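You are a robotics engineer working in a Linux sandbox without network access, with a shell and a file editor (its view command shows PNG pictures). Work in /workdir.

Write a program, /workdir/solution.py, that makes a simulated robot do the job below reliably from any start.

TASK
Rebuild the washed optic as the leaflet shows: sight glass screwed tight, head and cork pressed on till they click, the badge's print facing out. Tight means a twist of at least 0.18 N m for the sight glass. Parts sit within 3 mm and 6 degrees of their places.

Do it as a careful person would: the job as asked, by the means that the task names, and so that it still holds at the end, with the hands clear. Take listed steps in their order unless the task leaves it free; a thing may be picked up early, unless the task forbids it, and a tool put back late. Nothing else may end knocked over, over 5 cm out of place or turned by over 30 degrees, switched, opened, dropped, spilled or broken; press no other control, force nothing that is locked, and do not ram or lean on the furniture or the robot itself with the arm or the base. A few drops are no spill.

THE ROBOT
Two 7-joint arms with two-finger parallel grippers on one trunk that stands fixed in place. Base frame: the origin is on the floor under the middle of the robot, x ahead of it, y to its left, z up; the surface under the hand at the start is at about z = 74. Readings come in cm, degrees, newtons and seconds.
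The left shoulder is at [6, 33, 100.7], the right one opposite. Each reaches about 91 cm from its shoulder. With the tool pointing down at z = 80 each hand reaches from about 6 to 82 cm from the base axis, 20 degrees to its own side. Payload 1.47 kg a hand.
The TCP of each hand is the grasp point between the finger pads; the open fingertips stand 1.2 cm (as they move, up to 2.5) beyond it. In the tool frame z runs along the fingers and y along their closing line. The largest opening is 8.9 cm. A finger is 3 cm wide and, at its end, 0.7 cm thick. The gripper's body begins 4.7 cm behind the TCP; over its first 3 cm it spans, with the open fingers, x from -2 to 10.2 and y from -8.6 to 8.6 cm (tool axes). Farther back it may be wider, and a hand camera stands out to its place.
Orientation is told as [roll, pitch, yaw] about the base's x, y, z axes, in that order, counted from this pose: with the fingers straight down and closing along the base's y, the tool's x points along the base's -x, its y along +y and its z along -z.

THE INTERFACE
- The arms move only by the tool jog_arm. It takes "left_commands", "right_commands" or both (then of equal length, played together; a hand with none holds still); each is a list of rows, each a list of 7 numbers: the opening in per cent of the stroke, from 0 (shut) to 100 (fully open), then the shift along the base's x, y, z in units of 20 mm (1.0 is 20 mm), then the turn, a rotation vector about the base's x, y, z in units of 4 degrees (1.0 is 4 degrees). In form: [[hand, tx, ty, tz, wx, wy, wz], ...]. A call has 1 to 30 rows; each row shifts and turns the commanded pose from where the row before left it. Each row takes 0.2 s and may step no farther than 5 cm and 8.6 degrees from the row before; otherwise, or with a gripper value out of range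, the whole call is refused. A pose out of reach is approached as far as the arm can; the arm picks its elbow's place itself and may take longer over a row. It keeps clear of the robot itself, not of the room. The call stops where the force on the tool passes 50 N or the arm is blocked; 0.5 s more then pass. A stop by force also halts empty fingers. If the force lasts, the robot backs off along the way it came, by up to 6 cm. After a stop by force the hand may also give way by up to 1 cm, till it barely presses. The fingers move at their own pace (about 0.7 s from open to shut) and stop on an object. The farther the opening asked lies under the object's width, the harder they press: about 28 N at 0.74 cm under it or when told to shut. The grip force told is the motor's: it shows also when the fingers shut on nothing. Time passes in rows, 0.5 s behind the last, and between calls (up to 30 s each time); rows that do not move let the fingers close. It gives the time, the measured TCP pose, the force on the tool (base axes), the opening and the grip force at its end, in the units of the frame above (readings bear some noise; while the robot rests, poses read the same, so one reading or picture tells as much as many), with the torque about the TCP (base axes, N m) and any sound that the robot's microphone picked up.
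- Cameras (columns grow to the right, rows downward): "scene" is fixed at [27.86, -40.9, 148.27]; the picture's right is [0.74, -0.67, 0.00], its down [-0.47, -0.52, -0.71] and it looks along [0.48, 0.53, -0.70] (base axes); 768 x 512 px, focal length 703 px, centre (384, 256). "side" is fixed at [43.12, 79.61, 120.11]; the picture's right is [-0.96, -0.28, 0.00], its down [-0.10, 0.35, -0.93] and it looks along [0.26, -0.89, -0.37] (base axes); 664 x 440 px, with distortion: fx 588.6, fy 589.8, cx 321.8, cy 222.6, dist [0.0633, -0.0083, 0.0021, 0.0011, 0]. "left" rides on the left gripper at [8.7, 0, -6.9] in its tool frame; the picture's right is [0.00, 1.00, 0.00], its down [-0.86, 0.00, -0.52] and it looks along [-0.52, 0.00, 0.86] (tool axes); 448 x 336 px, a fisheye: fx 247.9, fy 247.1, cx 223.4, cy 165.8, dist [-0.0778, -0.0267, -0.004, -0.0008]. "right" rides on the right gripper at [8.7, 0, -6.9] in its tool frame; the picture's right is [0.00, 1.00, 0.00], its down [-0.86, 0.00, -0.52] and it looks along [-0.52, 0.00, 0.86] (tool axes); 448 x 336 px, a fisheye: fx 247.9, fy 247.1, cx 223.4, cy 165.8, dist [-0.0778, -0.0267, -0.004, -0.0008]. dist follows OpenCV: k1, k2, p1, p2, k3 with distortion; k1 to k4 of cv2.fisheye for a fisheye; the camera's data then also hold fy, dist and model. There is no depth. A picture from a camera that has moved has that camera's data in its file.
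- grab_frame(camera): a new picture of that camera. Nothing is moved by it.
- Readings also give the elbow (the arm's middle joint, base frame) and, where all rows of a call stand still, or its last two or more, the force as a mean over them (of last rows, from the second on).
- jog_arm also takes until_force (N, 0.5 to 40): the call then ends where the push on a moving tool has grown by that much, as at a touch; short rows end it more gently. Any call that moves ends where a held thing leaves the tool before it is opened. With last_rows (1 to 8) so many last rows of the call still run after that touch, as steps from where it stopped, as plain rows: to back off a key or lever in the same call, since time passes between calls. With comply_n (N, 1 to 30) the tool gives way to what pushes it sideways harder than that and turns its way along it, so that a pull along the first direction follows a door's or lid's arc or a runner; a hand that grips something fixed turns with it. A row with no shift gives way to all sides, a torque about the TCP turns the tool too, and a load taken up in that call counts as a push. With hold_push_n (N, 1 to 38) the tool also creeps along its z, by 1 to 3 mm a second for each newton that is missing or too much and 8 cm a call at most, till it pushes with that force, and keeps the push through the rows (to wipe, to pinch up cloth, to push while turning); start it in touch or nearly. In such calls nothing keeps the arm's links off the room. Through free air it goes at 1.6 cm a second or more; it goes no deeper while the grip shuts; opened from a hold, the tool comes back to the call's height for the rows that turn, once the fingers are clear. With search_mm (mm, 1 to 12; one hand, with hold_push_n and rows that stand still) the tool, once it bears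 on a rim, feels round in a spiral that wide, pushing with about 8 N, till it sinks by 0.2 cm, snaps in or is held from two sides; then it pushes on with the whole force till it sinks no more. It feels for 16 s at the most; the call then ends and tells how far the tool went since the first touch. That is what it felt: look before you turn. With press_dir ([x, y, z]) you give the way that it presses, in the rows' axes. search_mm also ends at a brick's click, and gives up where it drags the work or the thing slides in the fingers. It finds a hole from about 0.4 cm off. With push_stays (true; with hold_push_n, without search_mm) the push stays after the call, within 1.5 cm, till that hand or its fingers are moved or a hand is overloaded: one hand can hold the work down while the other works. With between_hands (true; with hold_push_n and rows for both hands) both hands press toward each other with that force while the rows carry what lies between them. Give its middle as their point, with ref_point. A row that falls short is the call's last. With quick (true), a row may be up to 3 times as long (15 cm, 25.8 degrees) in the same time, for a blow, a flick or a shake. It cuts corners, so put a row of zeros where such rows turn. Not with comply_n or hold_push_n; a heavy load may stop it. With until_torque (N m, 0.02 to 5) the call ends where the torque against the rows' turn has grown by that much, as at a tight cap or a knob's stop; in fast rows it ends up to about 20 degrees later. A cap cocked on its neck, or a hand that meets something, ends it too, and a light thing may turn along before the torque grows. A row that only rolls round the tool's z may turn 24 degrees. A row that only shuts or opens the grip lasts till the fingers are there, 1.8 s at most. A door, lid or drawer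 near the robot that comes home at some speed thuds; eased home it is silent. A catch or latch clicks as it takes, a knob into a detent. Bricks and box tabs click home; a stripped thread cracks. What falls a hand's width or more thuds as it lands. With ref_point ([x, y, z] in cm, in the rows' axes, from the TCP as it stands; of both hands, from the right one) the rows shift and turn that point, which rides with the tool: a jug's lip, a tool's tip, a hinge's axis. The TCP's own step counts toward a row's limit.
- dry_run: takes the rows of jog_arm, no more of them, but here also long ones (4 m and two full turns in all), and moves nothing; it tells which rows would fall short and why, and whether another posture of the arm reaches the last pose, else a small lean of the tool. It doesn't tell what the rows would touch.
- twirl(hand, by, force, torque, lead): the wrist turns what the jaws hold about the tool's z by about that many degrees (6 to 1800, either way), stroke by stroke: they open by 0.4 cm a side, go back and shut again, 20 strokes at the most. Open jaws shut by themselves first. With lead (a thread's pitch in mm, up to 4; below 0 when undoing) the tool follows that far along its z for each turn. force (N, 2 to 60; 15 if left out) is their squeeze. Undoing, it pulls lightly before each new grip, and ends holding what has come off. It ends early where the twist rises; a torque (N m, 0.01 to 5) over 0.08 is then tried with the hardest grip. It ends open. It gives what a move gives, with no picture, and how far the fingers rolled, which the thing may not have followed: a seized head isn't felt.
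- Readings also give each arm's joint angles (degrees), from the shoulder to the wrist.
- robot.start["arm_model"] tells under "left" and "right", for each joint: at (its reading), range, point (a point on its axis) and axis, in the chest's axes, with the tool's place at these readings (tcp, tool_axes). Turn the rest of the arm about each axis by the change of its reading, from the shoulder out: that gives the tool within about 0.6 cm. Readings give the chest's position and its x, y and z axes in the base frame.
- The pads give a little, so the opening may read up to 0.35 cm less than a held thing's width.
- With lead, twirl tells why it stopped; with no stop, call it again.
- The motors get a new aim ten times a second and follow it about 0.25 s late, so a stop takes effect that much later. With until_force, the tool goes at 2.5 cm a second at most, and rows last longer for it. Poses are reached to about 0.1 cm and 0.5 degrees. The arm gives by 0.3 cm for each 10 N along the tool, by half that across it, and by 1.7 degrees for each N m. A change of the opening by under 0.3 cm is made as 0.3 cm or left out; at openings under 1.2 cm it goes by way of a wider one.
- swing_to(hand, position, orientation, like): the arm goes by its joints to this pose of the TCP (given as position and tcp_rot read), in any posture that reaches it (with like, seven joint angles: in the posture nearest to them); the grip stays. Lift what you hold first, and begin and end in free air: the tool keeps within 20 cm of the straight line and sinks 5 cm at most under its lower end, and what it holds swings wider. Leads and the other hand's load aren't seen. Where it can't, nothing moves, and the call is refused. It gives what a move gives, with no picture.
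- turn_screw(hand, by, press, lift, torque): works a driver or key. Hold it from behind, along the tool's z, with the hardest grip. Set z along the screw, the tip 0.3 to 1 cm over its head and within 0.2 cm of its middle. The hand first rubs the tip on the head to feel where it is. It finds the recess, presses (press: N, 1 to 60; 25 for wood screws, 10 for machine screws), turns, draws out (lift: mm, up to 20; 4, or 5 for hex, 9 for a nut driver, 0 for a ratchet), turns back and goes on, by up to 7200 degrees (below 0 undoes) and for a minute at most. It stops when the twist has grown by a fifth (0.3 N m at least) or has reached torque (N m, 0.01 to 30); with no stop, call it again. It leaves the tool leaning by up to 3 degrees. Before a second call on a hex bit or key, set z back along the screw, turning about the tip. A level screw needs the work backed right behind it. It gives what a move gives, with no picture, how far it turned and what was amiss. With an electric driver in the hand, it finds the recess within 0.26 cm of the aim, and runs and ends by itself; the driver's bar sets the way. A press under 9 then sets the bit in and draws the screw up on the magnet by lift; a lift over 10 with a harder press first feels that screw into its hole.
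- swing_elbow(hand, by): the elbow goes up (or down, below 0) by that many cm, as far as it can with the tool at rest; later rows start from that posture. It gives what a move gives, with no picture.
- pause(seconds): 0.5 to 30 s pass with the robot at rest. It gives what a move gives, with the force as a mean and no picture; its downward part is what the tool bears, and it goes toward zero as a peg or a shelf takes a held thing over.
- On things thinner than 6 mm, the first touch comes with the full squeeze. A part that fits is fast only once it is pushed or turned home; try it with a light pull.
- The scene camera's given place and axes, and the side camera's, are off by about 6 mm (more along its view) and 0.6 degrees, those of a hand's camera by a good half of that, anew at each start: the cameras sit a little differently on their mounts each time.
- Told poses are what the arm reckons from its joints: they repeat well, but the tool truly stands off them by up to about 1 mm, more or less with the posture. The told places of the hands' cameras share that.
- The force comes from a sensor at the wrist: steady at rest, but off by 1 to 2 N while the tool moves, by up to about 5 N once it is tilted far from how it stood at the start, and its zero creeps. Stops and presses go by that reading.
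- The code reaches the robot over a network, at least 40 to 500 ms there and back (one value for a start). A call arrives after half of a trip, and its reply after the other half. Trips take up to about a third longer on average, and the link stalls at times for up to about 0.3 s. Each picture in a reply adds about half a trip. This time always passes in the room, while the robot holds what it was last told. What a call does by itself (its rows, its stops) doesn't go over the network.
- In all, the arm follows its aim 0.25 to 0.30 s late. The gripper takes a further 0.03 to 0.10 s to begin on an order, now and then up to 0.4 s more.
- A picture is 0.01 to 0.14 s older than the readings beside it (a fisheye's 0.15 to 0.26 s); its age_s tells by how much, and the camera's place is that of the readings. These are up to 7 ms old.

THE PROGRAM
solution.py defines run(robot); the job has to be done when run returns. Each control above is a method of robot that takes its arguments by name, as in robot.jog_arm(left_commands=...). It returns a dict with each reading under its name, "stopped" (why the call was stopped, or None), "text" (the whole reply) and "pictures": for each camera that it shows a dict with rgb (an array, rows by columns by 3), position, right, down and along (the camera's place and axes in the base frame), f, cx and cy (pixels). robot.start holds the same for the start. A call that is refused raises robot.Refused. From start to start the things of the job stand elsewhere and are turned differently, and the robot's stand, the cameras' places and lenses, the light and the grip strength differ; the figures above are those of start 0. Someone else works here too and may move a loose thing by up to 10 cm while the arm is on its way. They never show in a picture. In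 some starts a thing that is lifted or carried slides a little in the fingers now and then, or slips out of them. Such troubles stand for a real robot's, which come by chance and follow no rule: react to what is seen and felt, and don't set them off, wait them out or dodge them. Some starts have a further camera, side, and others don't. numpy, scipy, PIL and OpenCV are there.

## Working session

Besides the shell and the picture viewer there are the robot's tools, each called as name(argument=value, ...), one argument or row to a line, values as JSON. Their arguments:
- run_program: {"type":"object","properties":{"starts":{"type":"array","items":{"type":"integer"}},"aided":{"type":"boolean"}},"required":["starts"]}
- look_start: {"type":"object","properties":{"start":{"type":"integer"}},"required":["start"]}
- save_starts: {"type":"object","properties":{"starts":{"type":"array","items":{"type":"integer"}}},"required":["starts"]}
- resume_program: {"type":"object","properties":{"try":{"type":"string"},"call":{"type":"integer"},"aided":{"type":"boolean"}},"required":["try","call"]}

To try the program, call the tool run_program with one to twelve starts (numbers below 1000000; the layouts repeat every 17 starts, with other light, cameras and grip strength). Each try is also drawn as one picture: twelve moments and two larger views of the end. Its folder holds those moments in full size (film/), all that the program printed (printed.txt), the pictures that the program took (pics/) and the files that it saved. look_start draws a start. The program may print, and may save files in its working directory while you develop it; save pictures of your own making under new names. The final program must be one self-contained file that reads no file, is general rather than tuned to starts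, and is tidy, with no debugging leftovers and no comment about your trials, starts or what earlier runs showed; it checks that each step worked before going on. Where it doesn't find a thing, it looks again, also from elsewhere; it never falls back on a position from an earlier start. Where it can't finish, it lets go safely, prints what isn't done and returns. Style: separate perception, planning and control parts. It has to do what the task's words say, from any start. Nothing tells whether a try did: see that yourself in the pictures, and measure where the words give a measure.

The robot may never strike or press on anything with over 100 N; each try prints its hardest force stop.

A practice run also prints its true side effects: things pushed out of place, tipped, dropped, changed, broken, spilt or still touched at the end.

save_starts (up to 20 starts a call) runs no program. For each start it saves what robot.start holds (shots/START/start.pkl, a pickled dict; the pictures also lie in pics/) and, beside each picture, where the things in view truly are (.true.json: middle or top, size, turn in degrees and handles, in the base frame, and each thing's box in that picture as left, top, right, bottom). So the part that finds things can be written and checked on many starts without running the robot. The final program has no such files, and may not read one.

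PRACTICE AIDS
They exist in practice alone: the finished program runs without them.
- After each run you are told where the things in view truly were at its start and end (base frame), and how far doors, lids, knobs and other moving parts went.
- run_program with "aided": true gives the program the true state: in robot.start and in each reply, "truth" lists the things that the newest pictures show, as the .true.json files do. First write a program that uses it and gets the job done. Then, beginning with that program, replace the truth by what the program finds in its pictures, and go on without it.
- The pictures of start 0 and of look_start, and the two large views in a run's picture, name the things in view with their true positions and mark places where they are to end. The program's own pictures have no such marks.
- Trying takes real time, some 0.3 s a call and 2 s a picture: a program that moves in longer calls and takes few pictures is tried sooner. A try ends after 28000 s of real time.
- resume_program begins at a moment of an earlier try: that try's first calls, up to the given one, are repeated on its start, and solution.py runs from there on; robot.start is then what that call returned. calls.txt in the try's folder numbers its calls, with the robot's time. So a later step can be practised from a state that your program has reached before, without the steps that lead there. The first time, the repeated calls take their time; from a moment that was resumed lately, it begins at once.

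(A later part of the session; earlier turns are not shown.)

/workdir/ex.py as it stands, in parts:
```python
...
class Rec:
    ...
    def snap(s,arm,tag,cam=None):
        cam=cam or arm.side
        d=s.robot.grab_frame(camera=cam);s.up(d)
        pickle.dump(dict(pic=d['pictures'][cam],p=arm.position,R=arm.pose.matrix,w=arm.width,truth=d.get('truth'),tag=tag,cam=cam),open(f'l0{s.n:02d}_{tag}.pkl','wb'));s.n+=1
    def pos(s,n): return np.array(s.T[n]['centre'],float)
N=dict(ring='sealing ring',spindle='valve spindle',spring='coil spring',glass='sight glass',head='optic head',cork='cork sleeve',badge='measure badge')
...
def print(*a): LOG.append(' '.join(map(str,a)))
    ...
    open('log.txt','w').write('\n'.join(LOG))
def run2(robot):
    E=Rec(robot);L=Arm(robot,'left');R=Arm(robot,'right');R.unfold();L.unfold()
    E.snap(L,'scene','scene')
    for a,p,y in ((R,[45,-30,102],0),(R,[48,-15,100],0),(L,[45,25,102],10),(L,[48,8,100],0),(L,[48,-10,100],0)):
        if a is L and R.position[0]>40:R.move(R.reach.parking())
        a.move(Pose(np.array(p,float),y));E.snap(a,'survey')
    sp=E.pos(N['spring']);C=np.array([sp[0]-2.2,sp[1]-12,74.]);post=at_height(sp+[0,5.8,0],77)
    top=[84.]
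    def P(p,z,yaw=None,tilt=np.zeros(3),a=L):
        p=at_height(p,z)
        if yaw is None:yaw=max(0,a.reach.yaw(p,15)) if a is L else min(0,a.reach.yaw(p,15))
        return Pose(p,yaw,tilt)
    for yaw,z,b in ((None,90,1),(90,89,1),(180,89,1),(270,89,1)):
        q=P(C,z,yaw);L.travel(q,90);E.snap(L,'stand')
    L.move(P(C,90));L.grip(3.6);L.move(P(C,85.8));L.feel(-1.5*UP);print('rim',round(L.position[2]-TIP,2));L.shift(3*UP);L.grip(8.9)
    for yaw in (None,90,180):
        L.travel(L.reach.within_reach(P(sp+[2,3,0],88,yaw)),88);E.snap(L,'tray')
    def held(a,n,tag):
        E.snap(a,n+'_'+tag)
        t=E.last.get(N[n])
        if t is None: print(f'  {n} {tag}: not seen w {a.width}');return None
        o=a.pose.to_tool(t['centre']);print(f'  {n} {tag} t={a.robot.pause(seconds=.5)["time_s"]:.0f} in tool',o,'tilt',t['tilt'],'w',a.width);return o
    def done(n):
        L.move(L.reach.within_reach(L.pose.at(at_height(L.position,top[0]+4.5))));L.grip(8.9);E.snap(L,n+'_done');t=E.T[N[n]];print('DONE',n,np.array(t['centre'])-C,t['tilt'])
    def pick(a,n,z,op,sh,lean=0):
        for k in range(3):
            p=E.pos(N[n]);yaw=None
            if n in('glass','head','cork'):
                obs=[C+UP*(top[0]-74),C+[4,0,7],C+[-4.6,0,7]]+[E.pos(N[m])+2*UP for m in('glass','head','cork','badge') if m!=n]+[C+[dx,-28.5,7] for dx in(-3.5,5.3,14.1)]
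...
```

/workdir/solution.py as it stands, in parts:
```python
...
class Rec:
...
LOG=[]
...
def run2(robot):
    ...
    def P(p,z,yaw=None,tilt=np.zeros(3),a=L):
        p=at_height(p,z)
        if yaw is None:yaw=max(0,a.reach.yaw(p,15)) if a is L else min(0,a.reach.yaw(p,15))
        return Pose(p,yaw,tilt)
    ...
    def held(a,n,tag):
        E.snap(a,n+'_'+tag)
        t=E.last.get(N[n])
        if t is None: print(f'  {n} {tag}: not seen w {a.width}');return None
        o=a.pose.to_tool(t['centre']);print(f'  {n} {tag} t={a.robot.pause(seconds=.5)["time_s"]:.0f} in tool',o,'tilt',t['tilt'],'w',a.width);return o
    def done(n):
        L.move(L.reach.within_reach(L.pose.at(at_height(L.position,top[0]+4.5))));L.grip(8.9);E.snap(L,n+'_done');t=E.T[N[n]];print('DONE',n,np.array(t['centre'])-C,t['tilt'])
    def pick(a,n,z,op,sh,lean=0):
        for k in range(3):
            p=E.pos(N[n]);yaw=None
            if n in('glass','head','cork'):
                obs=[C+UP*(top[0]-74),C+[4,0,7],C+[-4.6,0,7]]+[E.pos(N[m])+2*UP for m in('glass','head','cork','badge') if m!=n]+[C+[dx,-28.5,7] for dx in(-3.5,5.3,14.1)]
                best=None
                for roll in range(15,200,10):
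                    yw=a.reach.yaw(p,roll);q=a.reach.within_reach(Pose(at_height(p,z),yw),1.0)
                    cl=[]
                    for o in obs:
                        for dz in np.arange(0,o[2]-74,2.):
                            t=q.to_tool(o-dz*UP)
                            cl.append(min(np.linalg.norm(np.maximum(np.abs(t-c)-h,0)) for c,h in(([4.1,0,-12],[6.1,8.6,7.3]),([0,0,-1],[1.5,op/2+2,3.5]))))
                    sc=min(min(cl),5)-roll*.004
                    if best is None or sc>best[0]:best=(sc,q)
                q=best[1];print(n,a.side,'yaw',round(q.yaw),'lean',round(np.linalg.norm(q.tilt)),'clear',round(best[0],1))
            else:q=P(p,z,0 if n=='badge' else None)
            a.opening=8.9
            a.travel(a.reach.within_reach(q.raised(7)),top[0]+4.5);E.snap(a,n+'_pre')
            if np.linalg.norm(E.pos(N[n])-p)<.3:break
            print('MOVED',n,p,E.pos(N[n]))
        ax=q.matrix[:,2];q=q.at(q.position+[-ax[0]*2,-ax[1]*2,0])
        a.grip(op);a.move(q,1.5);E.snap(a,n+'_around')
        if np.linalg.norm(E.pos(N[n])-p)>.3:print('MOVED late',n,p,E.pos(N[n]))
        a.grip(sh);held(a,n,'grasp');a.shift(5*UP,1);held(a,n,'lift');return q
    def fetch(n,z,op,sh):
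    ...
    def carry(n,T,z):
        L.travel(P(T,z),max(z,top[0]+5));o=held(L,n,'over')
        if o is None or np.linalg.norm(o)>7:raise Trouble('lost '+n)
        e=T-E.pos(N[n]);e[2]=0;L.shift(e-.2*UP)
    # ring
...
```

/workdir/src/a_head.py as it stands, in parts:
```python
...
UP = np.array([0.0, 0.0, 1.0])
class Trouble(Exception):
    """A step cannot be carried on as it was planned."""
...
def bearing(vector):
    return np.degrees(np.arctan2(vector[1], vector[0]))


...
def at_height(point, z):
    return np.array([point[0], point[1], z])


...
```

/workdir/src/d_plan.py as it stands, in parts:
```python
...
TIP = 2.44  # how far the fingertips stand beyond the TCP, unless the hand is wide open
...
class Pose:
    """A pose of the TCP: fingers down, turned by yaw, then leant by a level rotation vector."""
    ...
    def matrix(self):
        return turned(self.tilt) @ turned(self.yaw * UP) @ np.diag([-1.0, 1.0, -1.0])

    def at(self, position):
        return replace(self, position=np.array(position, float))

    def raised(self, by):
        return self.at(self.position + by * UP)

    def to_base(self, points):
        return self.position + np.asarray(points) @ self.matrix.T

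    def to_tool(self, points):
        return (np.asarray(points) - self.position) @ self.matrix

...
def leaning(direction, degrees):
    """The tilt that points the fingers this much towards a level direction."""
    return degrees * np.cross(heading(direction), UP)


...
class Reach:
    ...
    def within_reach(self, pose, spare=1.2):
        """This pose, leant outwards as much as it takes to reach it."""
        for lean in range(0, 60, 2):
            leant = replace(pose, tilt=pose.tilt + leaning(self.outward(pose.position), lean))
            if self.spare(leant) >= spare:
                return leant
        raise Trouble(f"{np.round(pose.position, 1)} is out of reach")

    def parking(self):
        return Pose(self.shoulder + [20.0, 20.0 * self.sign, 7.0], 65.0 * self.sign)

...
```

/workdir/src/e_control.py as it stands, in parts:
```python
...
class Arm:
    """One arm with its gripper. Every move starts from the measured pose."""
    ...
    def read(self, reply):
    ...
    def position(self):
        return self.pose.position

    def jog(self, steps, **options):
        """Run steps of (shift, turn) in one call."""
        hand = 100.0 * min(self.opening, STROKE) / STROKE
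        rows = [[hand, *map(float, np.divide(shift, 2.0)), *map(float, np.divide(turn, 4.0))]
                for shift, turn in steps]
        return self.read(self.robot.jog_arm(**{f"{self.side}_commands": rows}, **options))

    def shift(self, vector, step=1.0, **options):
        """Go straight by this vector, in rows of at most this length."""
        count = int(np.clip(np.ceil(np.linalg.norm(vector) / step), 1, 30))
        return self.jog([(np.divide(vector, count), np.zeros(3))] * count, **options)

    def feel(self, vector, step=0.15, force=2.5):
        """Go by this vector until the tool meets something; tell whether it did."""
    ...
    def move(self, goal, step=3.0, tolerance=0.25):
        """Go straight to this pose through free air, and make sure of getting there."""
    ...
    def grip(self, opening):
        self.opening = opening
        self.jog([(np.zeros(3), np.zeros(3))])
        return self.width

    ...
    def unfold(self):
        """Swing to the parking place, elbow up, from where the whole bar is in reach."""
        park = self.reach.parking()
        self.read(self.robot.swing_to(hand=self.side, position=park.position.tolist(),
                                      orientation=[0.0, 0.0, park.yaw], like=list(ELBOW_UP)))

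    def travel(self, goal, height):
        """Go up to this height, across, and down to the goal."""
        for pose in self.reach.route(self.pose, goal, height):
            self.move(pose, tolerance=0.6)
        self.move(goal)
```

```bash
cd /workdir; for s in 2 3 4; do echo == $s; grep -v -e '^ *File' -e Traceback -e '^    ' runs/014_start$s/log.txt | cut -c1-100; done; for s in 17 1 6; do echo == $s; grep -e MOVED -e twirl -e tap -e 'touch' -e over -e click -e False -e eased runs/014_start$s/log.txt | cut -c1-100; done
```

```text
== 2
rim 82.46
  ring grasp t=73 in tool [-0.04  0.01  2.72] tilt 7 w 1.96
  ring lift t=76 in tool [ 0.05 -0.03  6.66] tilt 13 w 1.92
  ring over t=84 in tool [-2.9  17.67  9.85] tilt 13 w 1.92
<run_path>.Trouble: lost ring
== 3
rim 82.49
  ring grasp t=89 in tool [-0.03 -0.    2.37] tilt 0 w 2.16
  ring lift t=92 in tool [-0.08 -0.04  2.35] tilt 0 w 2.16
  ring over t=99 in tool [-0.04 -0.05  2.3 ] tilt 0 w 2.16
ring touch 85.01
DONE ring [0.  0.1 7.8] 0
  spindle grasp t=119 in tool [0.15 0.04 4.38] tilt 0 w 0.59
  spindle lift t=123 in tool [0.1  0.09 9.19] tilt 1 w 0.0
  spindle over t=128 in tool [-7.91 11.86 12.59] tilt 0 w 0.0
<run_path>.Trouble: lost spindle
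== 4
rim 82.55
  ring grasp t=76 in tool [-0.02 -0.08  2.4 ] tilt 0 w 2.08
  ring lift t=79 in tool [-0.08 -0.12  2.37] tilt 0 w 2.08
  ring over t=84 in tool [-0.08 -0.09  2.45] tilt 0 w 2.08
ring touch 85.05
DONE ring [0.  0.1 7.8] 0
  spindle grasp t=99 in tool [-0.   -0.12  4.34] tilt 0 w 0.59
  spindle lift t=102 in tool [-0.07  0.16  8.65] tilt 1 w 0.0
  spindle over t=106 in tool [-7.95 11.88 12.74] tilt 1 w 0.0
<run_path>.Trouble: lost spindle
== 17
  ring over t=86 in tool [-0.16  0.1   2.42] tilt 0 w 2.15
ring touch 85.1
  spindle over t=107 in tool [-0.12  0.    4.27] tilt 0 w 0.61
spindle touch 86.47 1
  spring over t=136 in tool [0.07 0.07 2.45] tilt 0 w 1.16
spring touch 86.23 None
MOVED late glass [ 65.2 -12.3  76.1] [65.3 -6.1 76.1]
  glass over t=206 in tool [0.08 0.04 2.5 ] tilt 0 w 3.57
glass touch 87.05
twirl 910.0 None 86.93
twirl 146.0 the twist at the wrist rose to the torque asked for 86.94
  head over t=349 in tool [-0.13  0.07  2.52] tilt 0 w 1.16
head touch 90.85
   push 90.1 [-0.9  1.5 20.5] click
   eased 90.1 [ 6.8 -3.5  0.4]
  cork over t=418 in tool [-0.02  0.11  2.21] tilt 0 w 1.97
cork touch 91.25
   push 90.62 [-4.5  3.2 18.8] click
   eased 90.62 [ 2.2 -1.8  2. ]
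  badge over t=457 in tool [-0.06  0.15  2.78] tilt 0 w 3.6
tap [0, 0] [ 0.01 -0.02  7.09]
tap [0, 0.1] [0.03 0.   7.11]
tap [0, -0.1] [-0.02 -0.08  5.92]
   push 84.52 [-1.5  1.4  7.4] False
== 1
  ring over t=97 in tool [ 0.2  -0.02  2.21] tilt 4 w 2.13
ring touch 84.99
  spindle over t=122 in tool [ 0.02 -0.07  4.29] tilt 0 w 0.61
spindle touch 86.45 1
  spring over t=154 in tool [ 0.07 -0.06  2.46] tilt 0 w 1.22
spring touch 86.2 None
  glass over t=187 in tool [0.06 0.06 2.41] tilt 0 w 3.57
glass touch 86.99
twirl 920.0 None 86.63
twirl 133.0 the twist at the wrist rose to the torque asked for 86.66
  head over t=339 in tool [-0.01  0.02  2.48] tilt 1 w 1.18
head touch 90.77
   push 90.13 [-2.3  2.2 16.5] click
   eased 90.13 [ 4.3 -1.4  0.4]
  cork over t=382 in tool [0.04 0.04 2.17] tilt 0 w 2.01
cork touch 91.25
   push 89.98 [-2.3  1.7 26.4] click
   eased 89.98 [ 3.5 -1.2  1.8]
  badge over t=438 in tool [0.04 0.01 2.83] tilt 0 w 3.61
tap [0, 0] [0.06 0.07 7.17]
tap [0, 0.1] [-0.03  0.    7.17]
tap [0, -0.1] [ 0.05 -0.08  7.17]
tap [0.1, 0] [0.09 0.   5.97]
   push 84.57 [-2.4  1.5  7. ] False
== 6
  ring over t=101 in tool [ 0.36 -0.    2.32] tilt 11 w 2.05
ring touch 85.08
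  spindle over t=128 in tool [0.05 0.03 4.35] tilt 0 w 0.61
spindle touch 86.42 None
  spring over t=162 in tool [-0.08  0.04  2.44] tilt 0 w 1.19
spring touch 86.26 None
  glass over t=195 in tool [0.01 0.03 2.45] tilt 0 w 3.53
glass touch 86.99
twirl 910.0 None 86.64
twirl 138.0 the twist at the wrist rose to the torque asked for 86.64
  head over t=314 in tool [ 0.02 -0.04  2.48] tilt 1 w 1.15
head touch 90.8
   push 90.13 [-2.4  1.9 22.2] click
   eased 90.13 [ 8.2 -4.   0.9]
  cork over t=411 in tool [0.   0.09 2.25] tilt 0 w 2.05
cork touch 93.05
   push 90.61 [-4.   3.4 16.7] click
   eased 90.62 [ 2.7 -0.1  0.6]
  badge over t=463 in tool [0.02 0.08 2.91] tilt 0 w 3.6
tap [0, 0] [ 0.04 -0.03  7.11]
tap [0, 0.1] [-0.03  0.11  7.12]
tap [0, -0.1] [-0.02 -0.13  7.13]
tap [0.1, 0] [0.18 0.01 7.12]
tap [-0.1, 0] [-0.07 -0.    7.13]
tap [0.1, 0.1] [0.12 0.09 7.14]
tap [-0.1, 0.1] [-0.04  0.12  7.15]
tap [0.1, -0.1] [ 0.04 -0.1   7.11]
tap [-0.1, -0.1] [ 0.   -0.09  7.11]
tap [0, 0.2] [-0.    0.15  7.12]
tap [0, -0.2] [ 0.03 -0.18  7.11]
   push 85.83 [0.2 0.4 0. ] False
```

```bash
cd /workdir && cat > spy.py <<'EOF'
import pickle as _pk, builtins as _bi, traceback as _tb
class Spy:
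    """dev only: logs every call"""
    def __init__(s,r):
        s._r=r;s.start=r.start;s.Refused=r.Refused;s.f=open('calls.log','w');s.k=0;s.t=0
    def note(s,*a): s.f.write('# '+' '.join(map(str,a))+'\n');s.f.flush()
    def __getattr__(s,name):
        def call(**k):
            s.k+=1
            d=getattr(s._r,name)(**k);side=k.get('hand') or ('right' if 'right_commands' in k else 'left')
            a={x:y for x,y in k.items() if not x.endswith('commands')}
            rows=k.get(side+'_commands')
            if rows: a=f"{len(rows)}r g{rows[-1][0]*.089:.2f} d{np.round(np.sum(rows,0)[1:4]*2,2).tolist()} t{np.round(np.sum(rows,0)[4:]*4,1).tolist()} {a or ''}"
            ex=[l[:110] for l in d['text'].split('\n') if not l.startswith(('left','right','chest','time','truth'))]
            ex=[l[:22] if 'changed by as much' in l else l for l in ex]
            o=''
            if side+'_position' in d: s.t=d['time_s'];o=f"{d[side+'_position']} {d[side+'_tcp_rot']} F{d[side+'_force']} w{d[side+'_width']} g{d[side+'_grasp_force']}"
            s.f.write(f"{s.k} {s.t:.0f}s {side[0]} {name[:4]} {a} -> {o} {ex if ex and name!='grab_frame' else ''}\n".replace(', ',','));s.f.flush()
            return d
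        return call
EOF
cp ex.py ex_full.py
python - <<'EOF'
t=open('/workdir/ex_full.py').read()
i=t.index('def run2')
t=t[:i]+'''def run2(robot):
    robot=Spy(robot)
    E=Rec(robot);L=Arm(robot,'left');R=Arm(robot,'right');R.unfold();L.unfold();E.snap(L,'s','scene')
    sp=E.pos(N['spring']);C=np.array([sp[0]-2.2,sp[1]-12,74.])
    p=E.pos(N['spindle']);q=Pose(at_height(p,82.6),0.)
    L.opening=2.5;L.travel(q.raised(4),88)
    for k in range(4):
        L.move(q,1.5);L.grip(0);L.shift(5*UP,1);E.snap(L,'x');robot.note(E.last.get(N['spindle']))
        if L.width>.3:L.feel(-5.2*UP,.3,3)
        L.grip(2.5);L.move(q.raised(2))
    B=E.pos(N['badge']);S=C+[-4.62,0,0];L.opening=5;L.travel(Pose(at_height(B,79.)),88);L.grip(2.8);L.shift(5*UP,1);L.travel(Pose(at_height(S,86.5)),90)
    rng=np.random.default_rng(1)
    for k in range(24):
        o=rng.uniform(-.15,.15,2);mm=(2,3)[k%2]
        L.move(Pose(at_height(S[:2]+o,86.3)),tolerance=.12);L.feel(-1.9*UP,.12,2);f=lambda:np.round(L.pose.to_base([0,0,4.6])-S,2)
        a=f()
        if L.position[2]>85.2:L.jog([(np.zeros(3),np.zeros(3))]*2,hold_push_n=5,search_mm=mm)
        E.snap(L,'b');t=E.last.get(N['badge'])
        print(mm,a,'->',f(),robot.t,'tilt',t['tilt'],t['yaw'],np.round(L.pose.to_tool(t['centre']),1))
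        L.shift(2*UP,.5)
'''
open('/workdir/ex.py','w').write(t)
EOF
cat src/a_head.py src/d_plan.py src/e_control.py spy.py ex.py > solution.py; python -c "import solution"
```

```text
(no output)
```

run_program(
  starts=[4],
  aided=true,
)

```text
start 4: the program ran to its end; ended at 358 s after 164 calls; force stops 0; side effects: measure badge is still touched; picture: runs/015_start4/film.png
truly, at the start (base frame, cm): sealing ring middle [63.7, 10.8, 77.2], turned 90.0 degrees; valve spindle middle [69.5, 5.0, 78.3], turned 90.0 degrees; coil spring middle [63.7, 5.0, 77.7], turned 90.0 degrees; measure badge middle [69.5, 10.6, 76.2], turned -90.0 degrees; sight glass middle [54.3, -14.2, 76.1], turned 51.0 degrees; optic head middle [66.7, 17.8, 76.2], turned -55.0 degrees; cork sleeve middle [78.8, 1.0, 75.2], turned 121.0 degrees; thumb nut middle [62.0, 40.0, 91.2], turned -90.0 degrees; top cover middle [62.0, 45.0, 90.5], turned -90.0 degrees; tasting glass middle [58.0, -35.5, 77.5], turned 90.0 degrees
truly, at the end (base frame, cm): sealing ring middle [63.7, 10.8, 77.2], turned 90.0 degrees; valve spindle middle [69.5, 4.8, 78.3], turned 105.0 degrees; coil spring middle [63.7, 5.0, 77.7], turned 90.0 degrees; measure badge middle [56.9, -7.0, 83.7], turned -90.0 degrees; sight glass middle [54.3, -14.2, 76.1], turned 51.0 degrees; optic head middle [66.7, 17.8, 76.2], turned -55.0 degrees; cork sleeve middle [78.8, 1.0, 75.2], turned 121.0 degrees; tasting glass middle [58.0, -35.5, 77.5], turned 90.0 degrees; tasting glass middle [66.8, -35.5, 77.5], turned 90.0 degrees; leaflet middle [93.0, -5.6, 87.3], turned -89.0 degrees; tasting glass middle [75.6, -35.5, 77.5], turned 90.0 degrees; scrap tray middle [76.5, 26.0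, 75.3], turned -90.0 degrees; red miniature middle [75.5, -44.0, 79.3], turned -90.0 degrees
```

```bash
cd /workdir && R=$(ls -d runs/*|tail -1); sed -n 8,42p $R/calls.log | cut -c1-230; cat $R/log.txt
```

```text
8 15s l jog_ 5r g0.00 d[0.0,0.0,5.0] t[0.0,0.0,0.0]  -> [69.42,4.93,87.52] [0.4,0.0,0.0] F[0.1,0.0,-0.2] w0.59 g27.2 
9 15s l grab {'camera': 'left'} ->  
# {'name': 'valve spindle', 'centre': [69.5, 4.9, 83.3], 'size': [1.6, 1.6, 7.6], 'yaw': 90.0, 'tilt': 0, 'foot_top_z': [79.5, 87.1]}
10 19s l jog_ 18r g0.00 d[0.0,0.0,-5.2] t[0.0,0.0,0.0] {'until_force': 3} -> [69.48,4.95,84.17] [0.4,-0.1,0.0] F[0.1,0.1,-0.1] w0.59 g26.8 ['stopped in row 14 (lef']
11 20s l jog_ 1r g2.50 d[0.0,0.0,0.0] t[0.0,0.0,0.0]  -> [69.48,4.95,84.16] [0.4,-0.1,0.0] F[-0.1,-0.2,0.2] w2.48 g0.1 
12 20s l jog_ 1r g2.50 d[0.02,0.05,0.44] t[0.0,0.0,0.0]  -> [69.45,4.96,84.55] [0.4,0.0,-0.1] F[0.0,0.3,-0.2] w2.48 g0.0 
13 21s l jog_ 2r g2.50 d[0.05,0.04,-1.95] t[0.0,0.0,0.0]  -> [69.57,5.06,82.62] [0.4,0.0,0.0] F[0.6,-0.1,0.0] w2.48 g0.0 
14 23s l jog_ 1r g0.00 d[0.0,0.0,0.0] t[0.0,0.0,0.0]  -> [69.57,5.05,82.62] [0.4,0.0,0.0] F[0.2,-0.2,0.1] w0.59 g26.8 
15 24s l jog_ 5r g0.00 d[0.0,0.0,5.0] t[0.0,0.0,0.0]  -> [69.54,5.01,87.66] [0.4,-0.1,0.0] F[0.3,-0.1,-0.2] w0.59 g27.4 
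16 24s l grab {'camera': 'left'} ->  
# {'name': 'valve spindle', 'centre': [69.4, 4.9, 83.3], 'size': [1.6, 1.6, 7.6], 'yaw': 90.0, 'tilt': 0, 'foot_top_z': [79.5, 87.1]}
17 29s l jog_ 18r g0.00 d[0.0,0.0,-5.2] t[0.0,0.0,0.0] {'until_force': 3} -> [69.53,5.07,82.62] [0.4,-0.1,0.0] F[0.3,0.1,0.7] w0.59 g26.6 ['stopped in row 18 (lef']
18 30s l jog_ 1r g2.50 d[0.0,0.0,0.0] t[0.0,0.0,0.0]  -> [69.53,5.07,82.62] [0.4,-0.1,0.0] F[0.4,0.3,0.4] w2.48 g0.1 
19 31s l jog_ 1r g2.50 d[-0.03,-0.07,1.98] t[0.0,0.0,0.0]  -> [69.41,4.97,84.56] [0.4,0.0,-0.1] F[0.1,0.4,-0.5] w2.48 g0.1 
20 32s l jog_ 2r g2.50 d[0.09,0.03,-1.96] t[0.0,0.0,0.0]  -> [69.56,5.0,82.61] [0.4,0.0,0.0] F[0.0,-0.2,-0.1] w2.48 g0.1 
21 33s l jog_ 1r g0.00 d[0.0,0.0,0.0] t[0.0,0.0,0.0]  -> [69.57,5.0,82.62] [0.4,0.0,0.0] F[0.1,0.0,0.2] w0.59 g27.3 
22 35s l jog_ 5r g0.00 d[0.0,0.0,5.0] t[0.0,0.0,0.0]  -> [69.57,4.97,87.64] [0.4,0.0,0.0] F[-0.1,0.3,0.1] w0.59 g26.8 
23 35s l grab {'camera': 'left'} ->  
# {'name': 'valve spindle', 'centre': [69.5, 4.9, 83.3], 'size': [1.6, 1.6, 7.6], 'yaw': 90.0, 'tilt': 1, 'foot_top_z': [79.5, 87.1]}
24 40s l jog_ 18r g0.00 d[0.0,0.0,-5.2] t[0.0,0.0,0.0] {'until_force': 3} -> [69.61,5.0,82.6] [0.4,0.0,0.0] F[0.4,0.3,1.2] w0.59 g27.0 ['stopped in row 18 (lef']
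25 40s l jog_ 1r g2.50 d[0.0,0.0,0.0] t[0.0,0.0,0.0]  -> [69.61,5.01,82.6] [0.4,0.0,0.0] F[0.1,0.4,0.2] w2.48 g0.0 
26 42s l jog_ 1r g2.50 d[-0.11,-0.01,2.0] t[0.0,0.0,0.0]  -> [69.48,5.0,84.56] [0.4,-0.1,0.0] F[0.3,0.5,0.3] w2.48 g0.1 
27 42s l jog_ 2r g2.50 d[0.02,0.0,-1.96] t[0.0,0.0,0.0]  -> [69.53,5.01,82.59] [0.4,0.0,0.0] F[0.2,0.2,0.2] w2.48 g0.0 
28 44s l jog_ 1r g0.00 d[0.0,0.0,0.0] t[0.0,0.0,0.0]  -> [69.52,5.03,82.67] [0.4,0.0,0.0] F[0.2,0.2,0.3] w0.59 g27.4 
29 45s l jog_ 5r g0.00 d[0.0,0.0,5.0] t[0.0,0.0,0.0]  -> [69.51,4.95,87.69] [0.4,0.0,0.0] F[0.0,0.3,-0.1] w0.59 g26.6 
30 45s l grab {'camera': 'left'} ->  
# {'name': 'valve spindle', 'centre': [69.4, 4.9, 83.4], 'size': [1.6, 1.6, 7.6], 'yaw': 106.0, 'tilt': 0, 'foot_top_z': [79.5, 87.2]}
31 50s l jog_ 18r g0.00 d[0.0,0.0,-5.2] t[0.0,0.0,0.0] {'until_force': 3} -> [69.52,4.99,82.64] [0.4,0.0,0.0] F[0.0,-0.3,0.7] w0.59 g27.1 ['stopped in row 18 (lef']
32 51s l jog_ 1r g2.50 d[0.0,0.0,0.0] t[0.0,0.0,0.0]  -> [69.51,4.99,82.63] [0.4,0.0,0.0] F[0.0,0.1,0.2] w2.48 g0.2 
33 52s l jog_ 1r g2.50 d[-0.01,0.01,1.97] t[0.0,0.0,0.0]  -> [69.45,4.96,84.59] [0.4,0.0,0.0] F[-0.2,-1.0,-0.1] w2.48 g0.2 
34 53s l jog_ 2r g5.00 d[0.0,0.0,3.41] t[0.0,0.0,0.0]  -> [69.52,4.98,88.04] [0.4,-0.1,0.0] F[-0.1,0.3,0.5] w5.02 g0.1 
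35 54s l jog_ 2r g5.00 d[-0.02,5.62,-0.04] t[0.0,0.0,0.0]  -> [69.46,10.53,87.99] [0.3,-0.1,-0.1] F[-0.1,-0.1,0.2] w5.02 g0.0 
36 55s l jog_ 3r g5.00 d[0.04,0.07,-8.99] t[0.0,0.0,0.0]  -> [69.5,10.64,78.96] [0.4,0.0,0.0] F[0.1,0.1,-0.4] w5.02 g0.1 
37 57s l jog_ 1r g2.80 d[0.0,0.0,0.0] t[0.0,0.0,0.0]  -> [69.51,10.63,78.98] [0.4,-0.1,0.0] F[0.3,0.0,0.1] w3.6 g28.3 
38 58s l jog_ 5r g2.80 d[0.0,0.0,5.0] t[0.0,0.0,0.0]  -> [69.53,10.67,83.94] [0.4,0.0,0.0] F[0.1,-0.1,-0.1] w3.6 g27.4 
2 [-0.02  0.1   7.46] -> [0.07 0.12 6.25] 68.5 tilt 0 -90.0 [ 0.  -0.1  3.1]
3 [-0.08  0.13  7.47] -> [0.07 0.06 6.27] 76.7 tilt 1 -90.0 [ 0.  -0.1  3.2]
2 [-0.   -0.    7.46] -> [-0.01  0.13  6.27] 86.1 tilt 3 -90.0 [ 0.  -0.   3.2]
3 [ 0.08 -0.11  7.47] -> [-0.    0.16  6.29] 96.8 tilt 2 -90.0 [-0.  -0.1  3.2]
2 [ 0.02 -0.12  7.45] -> [ 0.2  -0.26  7.46] 118.0 tilt 1 -91.0 [ 0.1 -0.1  3.2]
3 [0.12 0.01 7.45] -> [0.07 0.15 6.28] 128.1 tilt 1 -90.0 [ 0.  -0.1  3.2]
2 [0.03 0.05 6.26] -> [0.03 0.05 6.26] 134.7 tilt 1 -90.0 [ 0.1 -0.1  3.2]
3 [-0.09 -0.06  7.44] -> [-0.26  0.19  6.6 ] 148.4 tilt 7 -90.0 [-0.1 -0.1  3.1]
2 [-0.09 -0.03  7.43] -> [-0.07  0.17  6.24] 169.3 tilt 5 -90.0 [-0.  -0.1  3.1]
3 [-0.09 -0.11  7.37] -> [-0.05  0.07  6.22] 180.2 tilt 4 -90.0 [ 0.  -0.1  3.1]
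2 [ 0.15 -0.16  7.43] -> [0.1  0.02 7.33] 201.5 tilt 1 -88.0 [ 0.1 -0.1  3. ]
3 [-0.01  0.13  7.41] -> [0.11 0.11 6.21] 209.0 tilt 1 -90.0 [ 0.1 -0.1  3.1]
2 [0.16 0.09 7.39] -> [0.05 0.17 6.2 ] 219.7 tilt 1 -90.0 [ 0.  -0.1  3.1]
3 [-0.01 -0.12  7.4 ] -> [-0.38  0.19  6.77] 234.0 tilt 10 -90.0 [-0.2 -0.1  3.1]
2 [-0.07  0.11  7.36] -> [-0.23  0.09  6.42] 249.5 tilt 7 -90.0 [-0.1 -0.1  3. ]
3 [ 0.04 -0.12  7.34] -> [ 0.63 -0.11  6.29] 260.6 tilt 7 -90.0 [-0.1 -0.1  3. ]
2 [-0.01  0.03  7.29] -> [0.09 0.12 6.09] 273.0 tilt 1 -90.0 [ 0.  -0.1  3. ]
3 [0.1  0.19 7.28] -> [0.07 0.17 6.08] 295.4 tilt 1 -89.0 [ 0.  -0.1  3. ]
2 [-0.1   0.04  7.27] -> [0.1  0.02 6.07] 304.2 tilt 0 -90.0 [ 0.1 -0.1  3. ]
3 [-0.   -0.08  7.27] -> [0.12 0.17 6.08] 319.0 tilt 3 -90.0 [ 0.  -0.1  3. ]
2 [0.08 0.02 7.3 ] -> [0.16 0.15 6.09] 328.6 tilt 2 -90.0 [ 0.1 -0.1  3. ]
3 [ 0.11 -0.02  7.23] -> [0.1  0.12 6.07] 338.4 tilt 0 -90.0 [ 0.1 -0.1  3. ]
2 [0.16 0.02 7.25] -> [0.13 0.16 6.1 ] 347.8 tilt 1 -90.0 [ 0.1 -0.1  3. ]
3 [-0.01  0.08  7.29] -> [0.14 0.1  6.05] 356.0 tilt 0 -90.0 [ 0.1 -0.1  2.9]
```

```bash
cd /workdir && python - <<'EOF'
t=open('/workdir/ex_full.py').read()
t=t.replace("def run2(robot):\n","class Lost(Exception):pass\ndef run2(robot):\n    robot=Spy(robot)\n    def print(*a): LOG.append(' '.join(map(str,a)));robot.note(*a)\n")
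t=t.replace("""        if t is None: print(f'  {n} {tag}: not seen w {a.width}');return None
        o=a.pose.to_tool(t['centre']);print(f'  {n} {tag} t={a.robot.pause(seconds=.5)["time_s"]:.0f} in tool',o,'tilt',t['tilt'],'w',a.width);return o""",
"""        if t is None:
            E.snap(a,n+'_lost','scene');t=E.last.get(N[n])
        if t is None: print(f'LOST  {n} {tag}: not seen w {a.width}');raise Lost()
        o=a.pose.to_tool(t['centre']);print(f'  {n} {tag} t={robot.t:.0f} in tool',o,'tilt',t['tilt'],'yaw',round(t['yaw']-a.pose.yaw),'w',a.width)
        if tag=='grasp':E.o=o
        elif np.linalg.norm(o-E.o)>2:
            print('LOST',n,tag,robot.t,t['centre'],t['tilt']);a.grip(8.9);a.shift(2*UP);E.snap(a,n+'_lost');raise Lost()
        elif np.linalg.norm(o-E.o)>.25:print('SLID',n,tag,robot.t,o-E.o,t['tilt'])
        return o""")
i=t.index("    # ring")
t=t[:i]+'''    def ring():
        p=E.pos(N['ring']);t=E.T[N['ring']]['tilt'];o=p-post;a=bearing(o)
        yaw=P(p,80).yaw if t<3 else L.reach.yaw(p,15+(a-L.reach.yaw(p,15))%180)
        q=L.reach.within_reach(Pose(p,yaw,leaning(a+180,t)),.7);n=-q.matrix[:,2];q=q.at(p+n*(TIP-.16))
        L.travel(L.reach.within_reach(q.raised(6)),88);E.snap(L,'ring_pre');L.grip(4.6);L.move(q.at(q.position+2*n));L.move(q,1,.12)
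        L.grip(2.7);L.opening=2.1;L.shift(.25*n);held(L,'ring','grasp');L.shift(4*n);held(L,'ring','lift')
        carry('ring',C,87);L.feel(-3*UP);print('ring touch',L.position[2]);L.grip(4.2);done('ring')
    def spindle():
        pick(L,'spindle',82.6,2.5,0);top[0]=86;carry('spindle',C,91);L.feel(-4.8*UP);print('spindle touch',L.position[2],L.stopped and 1);L.grip(2);done('spindle')
    def spring():
        pick(L,'spring',80.2,2.5,.6);carry('spring',C,91.2);L.feel(-4.9*UP);print('spring touch',L.position[2],L.stopped and 1);L.grip(2.2);done('spring')
    def glass():
        fetch('glass',78.6,5.5,2.8);carry('glass',C,92);L.feel(-3*UP,.5,4);L.feel(-3*UP);print('glass touch',L.position[2]);E.snap(L,'glass_set')
        for k in range(3):
            d=L.read(robot.twirl(hand='left',by=1400,force=20,torque=.28,lead=1.5));print('twirl',d['fingers rolled'],d['stopped'],L.position[2])
            if d['stopped']:break
        L.opening=L.width;top[0]=86.2;done('glass')
    def press(n):
        f0=L.force.copy();side=np.zeros(3)
        for k in range(20):
            s=at_height(.02*(L.force-f0),0);side+=s;L.shift(s-.4*UP,.1);print('   push',L.position[2],L.force,'click' if L.clicked else '')
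            if L.clicked or L.force[2]>38:break
        E.snap(L,n+'_pressed')
        for k in range(4):
            if L.force[2]-f0[2]<2:break
            L.shift(at_height(-side*(.8 if k==0 else 0)+.02*(L.force-f0)*(k>0),(L.force[2]-f0[2])*.05))
        print('   eased',L.position[2],L.force)
    def head():
        fetch('head',78.7,3,0);carry('head',C,92.5);L.feel(-3*UP);print('head touch',L.position[2]);press('head');L.grip(3);top[0]=89.9;done('head')
    def cork():
        fetch('cork',77.4,3.6,1);carry('cork',C,94.5);L.feel(-3.6*UP);print('cork touch',L.position[2]);press('cork');L.grip(3.6);done('cork')
    def badge():
        top[0]=90;pick(L,'badge',79,5,2.8);S=C+[-4.62,0,0];L.travel(P(S,92,0),96);top[0]=82;carry('badge',S,86.6)
        g=np.stack(np.meshgrid(*[np.arange(-.4,.41,.02)]*2),-1).reshape(-1,2);pr=np.exp(-.5*((g-[.03,.02])**2).sum(1)/.07**2)
        for k in range(30):
            o=g[ndimage.uniform_filter(pr.reshape(41,41),4).argmax()]
            L.shift(at_height(S[:2]+o,86.05)-L.position);L.feel(-1.8*UP,.12,2);f=L.pose.to_base([0,0,4.6])-S;print('tap',o,f)
            if L.position[2]<85.2:break
            pr=pr*np.where((np.abs(g-f[:2])<.045).all(1),.1,1);L.shift(.5*UP)
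        L.shift(-.4*UP,.1);print('   push',L.position[2],L.force,L.clicked);L.shift(.3*UP);E.snap(L,'badge_in');L.grip(4.8);top[0]=90;done('badge')
    for f in (ring,spindle,spring,glass,head,cork,badge):
        for k in range(3):
            try: f();break
            except Lost:
                if R.position[0]>35:R.travel(R.reach.parking(),top[0]+6)
                if E.T[N[f.__name__]]['tilt']>30:raise Trouble('fallen '+f.__name__)
    L.move(L.reach.parking())
'''
t=t.replace("""        if np.linalg.norm(E.pos(N[n])-p)>.3:print('MOVED late',n,p,E.pos(N[n]))""","""        if np.linalg.norm(E.pos(N[n])-p)>.3:print('MOVED late',n,p,E.pos(N[n]),robot.t);a.shift(7*UP,2);raise Lost()""")
t=t.replace("a.move(q,1.5);E.snap","a.move(q.raised(3.5),1.5);E.snap(a,n+'_low')\n        if np.linalg.norm(E.pos(N[n])-p)>.3:print('MOVED low',n,p,E.pos(N[n]),robot.t);a.shift(4*UP,2);raise Lost()\n        a.move(q,1.5);E.snap")
t=t.replace("        if o is None or np.linalg.norm(o)>7:raise Trouble('lost '+n)\n","")
open('/workdir/ex_full.py','w').write(t)
EOF
cat src/a_head.py src/d_plan.py src/e_control.py spy.py ex_full.py > solution.py; python -c "import solution"
```

```text
(no output)
```

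run_program(
  starts=[3,4,2,7,8,9],
  aided=true,
)

```text
start 3: the program ran to its end; ended at 512 s after 270 calls; force stops 0; side effects: none; picture: runs/016_start3/film.png
truly, at the start (base frame, cm): sealing ring middle [68.7, 20.8, 77.2], turned 90.0 degrees; valve spindle middle [74.5, 15.0, 78.3], turned 90.0 degrees; coil spring middle [68.7, 15.0, 77.7], turned 90.0 degrees; measure badge middle [74.5, 20.6, 76.2], turned -90.0 degrees; sight glass middle [60.4, -4.8, 76.1], turned 44.0 degrees; optic head middle [78.2, -1.0, 76.2], turned -165.0 degrees; cork sleeve middle [66.5, -13.8, 75.2], turned -28.0 degrees; thumb nut middle [67.0, 50.0, 91.2], turned -90.0 degrees
truly, at the end (base frame, cm): sealing ring middle [66.5, 3.0, 81.8], turned 78.0 degrees; valve spindle middle [66.5, 3.0, 82.1], turned 90.0 degrees; coil spring middle [66.6, 3.0, 83.5], turned 90.0 degrees; measure badge middle [61.9, 3.0, 81.7], turned -90.0 degrees; sight glass middle [66.5, 3.0, 84.1], turned -6.0 degrees; optic head middle [66.5, 3.0, 87.7], turned -130.0 degrees; cork sleeve middle [66.5, 3.0, 88.4], turned -3.0 degrees; thumb nut middle [67.0, 50.0, 91.2], turned -90.0 degrees; thumb nut middle [67.0, 60.0, 91.2], turned -90.0 degrees; top cover middle [67.0, 55.0, 90.5], turned -90.0 degrees

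start 4: the program ran to its end; ended at 402 s after 255 calls; force stops 0; side effects: none; picture: runs/016_start4/film.png
truly, at the start (base frame, cm): sealing ring middle [63.7, 10.8, 77.2], turned 90.0 degrees; valve spindle middle [69.5, 5.0, 78.3], turned 90.0 degrees; coil spring middle [63.7, 5.0, 77.7], turned 90.0 degrees; measure badge middle [69.5, 10.6, 76.2], turned -90.0 degrees; sight glass middle [54.3, -14.2, 76.1], turned 51.0 degrees; optic head middle [66.7, 17.8, 76.2], turned -55.0 degrees; cork sleeve middle [78.8, 1.0, 75.2], turned 121.0 degrees; thumb nut middle [62.0, 40.0, 91.2], turned -90.0 degrees; top cover middle [62.0, 45.0, 90.5], turned -90.0 degrees; tasting glass middle [58.0, -35.5, 77.5], turned 90.0 degrees
truly, at the end (base frame, cm): sealing ring middle [61.5, -7.1, 81.8], turned 89.0 degrees; valve spindle middle [61.5, -7.0, 82.1], turned 90.0 degrees; coil spring middle [61.6, -7.0, 83.5], turned 112.0 degrees; measure badge middle [56.9, -7.0, 81.7], turned -90.0 degrees; sight glass middle [61.5, -7.0, 84.1], turned 7.0 degrees; optic head middle [61.5, -7.0, 87.7], turned -142.0 degrees; cork sleeve middle [61.5, -7.0, 88.4], turned 126.0 degrees; top cover middle [62.0, 45.0, 90.5], turned -90.0 degrees; thumb nut middle [62.0, 40.0, 91.2], turned -90.0 degrees; steel barrel middle [62.0, 45.0, 83.7], turned -90.0 degrees; piston middle [62.0, 45.0, 87.6], turned -90.0 degrees

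start 2: the program ran to its end; ended at 363 s after 227 calls; force stops 0; side effects: none; picture: runs/016_start2/film.png
truly, at the start (base frame, cm): sealing ring middle [59.3, 20.7, 77.2], turned 83.0 degrees; valve spindle middle [64.5, 15.0, 78.3], turned 90.0 degrees; coil spring middle [58.7, 15.0, 77.7], turned 90.0 degrees; measure badge middle [64.5, 20.6, 76.2], turned -90.0 degrees; sight glass middle [47.0, -1.8, 76.1], turned -75.0 degrees; optic head middle [59.3, -10.9, 76.2], turned -157.0 degrees; cork sleeve middle [58.6, -5.2, 75.2], turned 92.0 degrees; tasting glass middle [53.0, -25.5, 77.5], turned 90.0 degrees; tasting glass middle [61.8, -25.5, 77.5], turned 90.0 degrees; tasting glass middle [70.6, -25.5, 77.5], turned 90.0 degrees; red miniature middle [70.5, -34.0, 79.3], turned -90.0 degrees; thumb nut middle [57.0, 50.0, 91.2], turned -90.0 degrees
truly, at the end (base frame, cm): sealing ring middle [56.4, 3.0, 81.8], turned -90.0 degrees; valve spindle middle [56.5, 3.0, 82.1], turned 90.0 degrees; coil spring middle [56.5, 3.0, 83.5], turned 90.0 degrees; measure badge middle [51.9, 3.0, 81.7], turned -90.0 degrees; sight glass middle [56.5, 3.0, 84.1], turned -112.0 degrees; optic head middle [56.5, 3.0, 87.7], turned 105.0 degrees; cork sleeve middle [56.6, 3.0, 88.4], turned 3.0 degrees; thumb nut middle [57.0, 50.0, 91.2], turned -90.0 degrees; thumb nut middle [57.0, 60.0, 91.2], turned -90.0 degrees; top cover middle [57.0, 55.0, 90.5], turned -90.0 degrees; steel barrel middle [57.0, 55.0, 83.7], turned -90.0 degrees; piston middle [57.0, 55.0, 87.6], turned -90.0 degrees; valve cage middle [57.0, 55.0, 78.7], turned -90.0 degrees; flight board middle [56.0, -50.0, 75.1], turned -90.0 degrees

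start 7: the program ran to its end; ended at 527 s after 293 calls; force stops 0; side effects: none; picture: runs/016_start7/film.png
truly, at the start (base frame, cm): sealing ring middle [64.2, 20.4, 77.2], turned 108.0 degrees; valve spindle middle [69.5, 15.0, 78.3], turned 90.0 degrees; coil spring middle [63.7, 15.0, 77.7], turned 90.0 degrees; measure badge middle [69.5, 20.6, 76.2], turned -90.0 degrees; sight glass middle [77.2, -1.9, 76.1], turned -85.0 degrees; optic head middle [66.6, -9.4, 76.2], turned 30.0 degrees; cork sleeve middle [67.1, -19.3, 75.2], turned 6.0 degrees; tasting glass middle [58.0, -25.5, 77.5], turned 90.0 degrees; tasting glass middle [66.8, -25.5, 77.5], turned 90.0 degrees; thumb nut middle [62.0, 50.0, 91.2], turned -90.0 degrees; top cover middle [62.0, 55.0, 90.5], turned -90.0 degrees; tasting glass middle [75.6, -25.5, 77.5], turned 90.0 degrees
truly, at the end (base frame, cm): sealing ring middle [61.5, 3.0, 81.8], turned -51.0 degrees; valve spindle middle [61.5, 3.0, 82.1], turned 90.0 degrees; coil spring middle [61.6, 3.1, 83.5], turned 91.0 degrees; measure badge middle [56.9, 3.0, 81.7], turned -90.0 degrees; sight glass middle [61.5, 3.0, 84.1], turned -48.0 degrees; optic head middle [61.5, 3.0, 87.7], turned 68.0 degrees; cork sleeve middle [61.5, 3.0, 88.4], turned 42.0 degrees; thumb nut middle [62.0, 50.0, 91.2], turned -90.0 degrees; thumb nut middle [62.0, 60.0, 91.2], turned -90.0 degrees; top cover middle [62.0, 55.0, 90.5], turned -90.0 degrees; steel barrel middle [62.0, 55.0, 83.7], turned -90.0 degrees; piston middle [62.0, 55.0, 87.6], turned -90.0 degrees

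start 8: the program ran to its end; ended at 311 s after 170 calls; force stops 0; side effects: measure head is still touched; picture: runs/016_start8/film.png
truly, at the start (base frame, cm): sealing ring middle [58.7, 6.8, 77.1], turned 79.0 degrees; valve spindle middle [64.5, 0.0, 78.3], turned 90.0 degrees; coil spring middle [58.7, 0.0, 77.7], turned 90.0 degrees; measure badge middle [64.5, 5.6, 76.2], turned -90.0 degrees; sight glass middle [67.8, -5.4, 76.1], turned 64.0 degrees; optic head middle [68.1, -15.6, 76.2], turned 18.0 degrees; cork sleeve middle [51.0, -3.4, 75.2], turned 94.0 degrees; thumb nut middle [57.0, 35.0, 91.2], turned -90.0 degrees; top cover middle [57.0, 40.0, 90.5], turned -90.0 degrees; tasting glass middle [53.0, -40.5, 77.5], turned 90.0 degrees; thumb nut middle [57.0, 45.0, 91.2], turned -90.0 degrees; steel barrel middle [57.0, 40.0, 83.7], turned -90.0 degrees; tasting glass middle [61.8, -40.5, 77.5], turned 90.0 degrees; piston middle [57.0, 40.0, 87.6], turned -90.0 degrees; valve cage middle [57.0, 40.0, 78.7], turned -90.0 degrees
truly, at the end (base frame, cm): sealing ring middle [56.4, -12.0, 81.8], turned -15.0 degrees; valve spindle middle [56.5, -12.0, 82.1], turned 90.0 degrees; coil spring middle [56.5, -12.1, 83.5], turned 90.0 degrees; measure badge middle [64.5, 5.6, 76.2], turned -90.0 degrees; sight glass middle [56.5, -12.0, 84.1], turned 73.0 degrees; optic head middle [67.6, -15.6, 89.3], turned 18.0 degrees; cork sleeve middle [51.0, -3.4, 75.2], turned 94.0 degrees; leaflet middle [84.4, -7.4, 87.3], turned -90.0 degrees; tasting glass middle [70.6, -40.5, 77.5], turned 90.0 degrees; tasting glass middle [61.8, -40.5, 77.5], turned 90.0 degrees; tasting glass middle [53.0, -40.5, 77.5], turned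 90.0 degrees; thumb nut middle [57.0, 45.0, 91.2], turned -90.0 degrees; red miniature middle [70.5, -49.0, 79.3], turned -90.0 degrees; top cover middle [57.0, 40.0, 90.5], turned -90.0 degrees; thumb nut middle [57.0, 35.0, 91.2], turned -90.0 degrees; scrap tray middle [71.5, 21.0, 75.3], turned -90.0 degrees
Trouble('the right arm was stopped: stopped in row 1 (right hand): the arm was blocked (hand on something outside); the commanded pose is now the measured one')

start 9: the program ran to its end; ended at 486 s after 288 calls; force stops 0; side effects: none; picture: runs/016_start9/film.png
truly, at the start (base frame, cm): sealing ring middle [64.9, 15.9, 77.1], turned 90.0 degrees; valve spindle middle [69.5, 10.0, 78.3], turned 90.0 degrees; coil spring middle [63.7, 10.0, 77.7], turned 90.0 degrees; measure badge middle [69.5, 15.6, 76.2], turned -90.0 degrees; sight glass middle [69.6, -15.4, 76.1], turned 99.0 degrees; optic head middle [72.6, -22.2, 76.2], turned -75.0 degrees; cork sleeve middle [53.1, -18.2, 75.2], turned -71.0 degrees; tasting glass middle [58.0, -30.5, 77.5], turned 90.0 degrees; thumb nut middle [62.0, 45.0, 91.2], turned -90.0 degrees; tasting glass middle [66.8, -30.5, 77.5], turned 90.0 degrees; top cover middle [62.0, 50.0, 90.5], turned -90.0 degrees; steel barrel middle [62.0, 50.0, 83.7], turned -90.0 degrees; piston middle [62.0, 50.0, 87.6], turned -90.0 degrees; thumb nut middle [62.0, 55.0, 91.2], turned -90.0 degrees; tasting glass middle [75.6, -30.5, 77.5], turned 90.0 degrees
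truly, at the end (base frame, cm): sealing ring middle [61.5, -2.0, 81.8], turned -74.0 degrees; valve spindle middle [61.5, -2.0, 82.1], turned 88.0 degrees; coil spring middle [61.5, -2.0, 83.5], turned 90.0 degrees; measure badge middle [56.9, -2.0, 81.7], turned -90.0 degrees; sight glass middle [61.5, -2.0, 84.1], turned 109.0 degrees; optic head middle [61.5, -2.0, 87.7], turned -64.0 degrees; cork sleeve middle [61.5, -2.0, 88.4], turned -38.0 degrees; thumb nut middle [62.0, 55.0, 91.2], turned -90.0 degrees; top cover middle [62.0, 50.0, 90.5], turned -90.0 degrees; thumb nut middle [62.0, 45.0, 91.2], turned -90.0 degrees; steel barrel middle [62.0, 50.0, 83.7], turned -90.0 degrees; piston middle [62.0, 50.0, 87.6], turned -90.0 degrees
```

```bash
cd /workdir; for R in runs/016*; do echo == $R taps $(grep -c ^tap $R/log.txt); grep -e MOVED -e LOST -e SLID -e Trouble: -e Error $R/log.txt | cut -c1-120; done
```

```text
== runs/016_start2 taps 2
== runs/016_start3 taps 1
== runs/016_start4 taps 2
== runs/016_start7 taps 2
== runs/016_start8 taps 0
<run_path>.Trouble: the right arm was stopped: stopped in row 1 (right hand): the arm was blocked (hand on something out
== runs/016_start9 taps 1
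SLID ring lift 84.8 [-0.08 -0.07  1.91] 18
LOST ring over 89.7 [65.3, 15.0, 77.0] 18
```

```bash
cd /workdir && tail -14 runs/016_start8/calls.log | cut -c1-250; grep -n -e '11[5-9]\.' -e '12[0-3]\.' runs/014_start3/calls.txt; ls runs/016_start8/film; python -c "
import cv2,glob
f=sorted(glob.glob('runs/016_start8/film/*'));im=cv2.imread('runs/016_start8/film.png');cv2.imwrite('v/a.png',im[600:])"
```

```text
159 302s l grab {'camera': 'right'} ->  
160 303s r jog_ 1r g3.00 d[0.0,0.0,0.0] t[0.0,0.0,0.0]  -> [68.12,-15.59,85.71] [-0.1,-0.1,-169.5] F[-0.1,-0.4,0.1] w2.97 g0.2 
161 304s r jog_ 3r g3.00 d[-0.02,-0.01,-3.51] t[0.0,0.0,0.0]  -> [68.06,-15.55,82.21] [-0.1,-0.2,-169.5] F[-0.3,-0.3,0.1] w2.97 g0.1 
162 304s l grab {'camera': 'right'} ->  
163 305s r jog_ 3r g3.00 d[0.04,-0.05,-3.51] t[0.0,0.0,0.0]  -> [68.12,-15.69,78.69] [-0.1,-0.2,-169.5] F[-0.4,-0.1,0.4] w2.97 g0.2 
164 305s l grab {'camera': 'right'} ->  
165 307s r jog_ 1r g0.00 d[0.0,0.0,0.0] t[0.0,0.0,0.0]  -> [68.13,-15.67,78.71] [-0.1,-0.2,-169.5] F[-0.1,-0.1,0.0] w1.15 g27.5 
166 307s l grab {'camera': 'right'} ->  
#   head grasp t=307 in tool [-0.01 -0.07  2.51] tilt 0 yaw 188 w 1.15
167 308s r jog_ 5r g0.00 d[0.0,0.0,5.0] t[0.0,0.0,0.0]  -> [68.04,-15.68,83.66] [-0.1,-0.2,-169.5] F[-0.2,-0.2,-0.4] w1.15 g27.5 
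168 308s l grab {'camera': 'right'} ->  
#   head lift t=308 in tool [ 0.08 -0.06  2.46] tilt 0 yaw 188 w 1.15
169 310s r jog_ 4r g0.00 d[0.0,0.0,9.54] t[0.0,0.0,0.0]  -> [67.51,-15.73,91.81] [0.0,-1.8,-169.5] F[0.2,-0.3,0.0] w1.15 g27.5 ['the right wrist leant on something,up to 38 N','hardest press of base,trunk or arm so far: 33 N']
170 311s r jog_ 1r g0.00 d[0.53,0.05,1.39] t[0.4,-1.6,-0.0]  -> [67.68,-15.66,91.8] [-0.1,-1.5,-169.4] F[-0.4,-0.1,-0.4] w1.15 g28.4 ['the right wrist leant on something,up to 36 N','hardest press of base,trunk or arm so far: 34 N','stops so far: 1',
70:70 117.3 s jog_arm
71:71 117.6 s grab_frame
72:72 119.0 s pause
73:73 120.9 s jog_arm
74:74 121.2 s grab_frame
75:75 122.6 s pause
00_0s.png
01_14s.png
02_32s.png
03_50s.png
04_69s.png
05_85s.png
06_104s.png
07_123s.png
08_145s.png
09_171s.png
10_263s.png
11_311s.png
```

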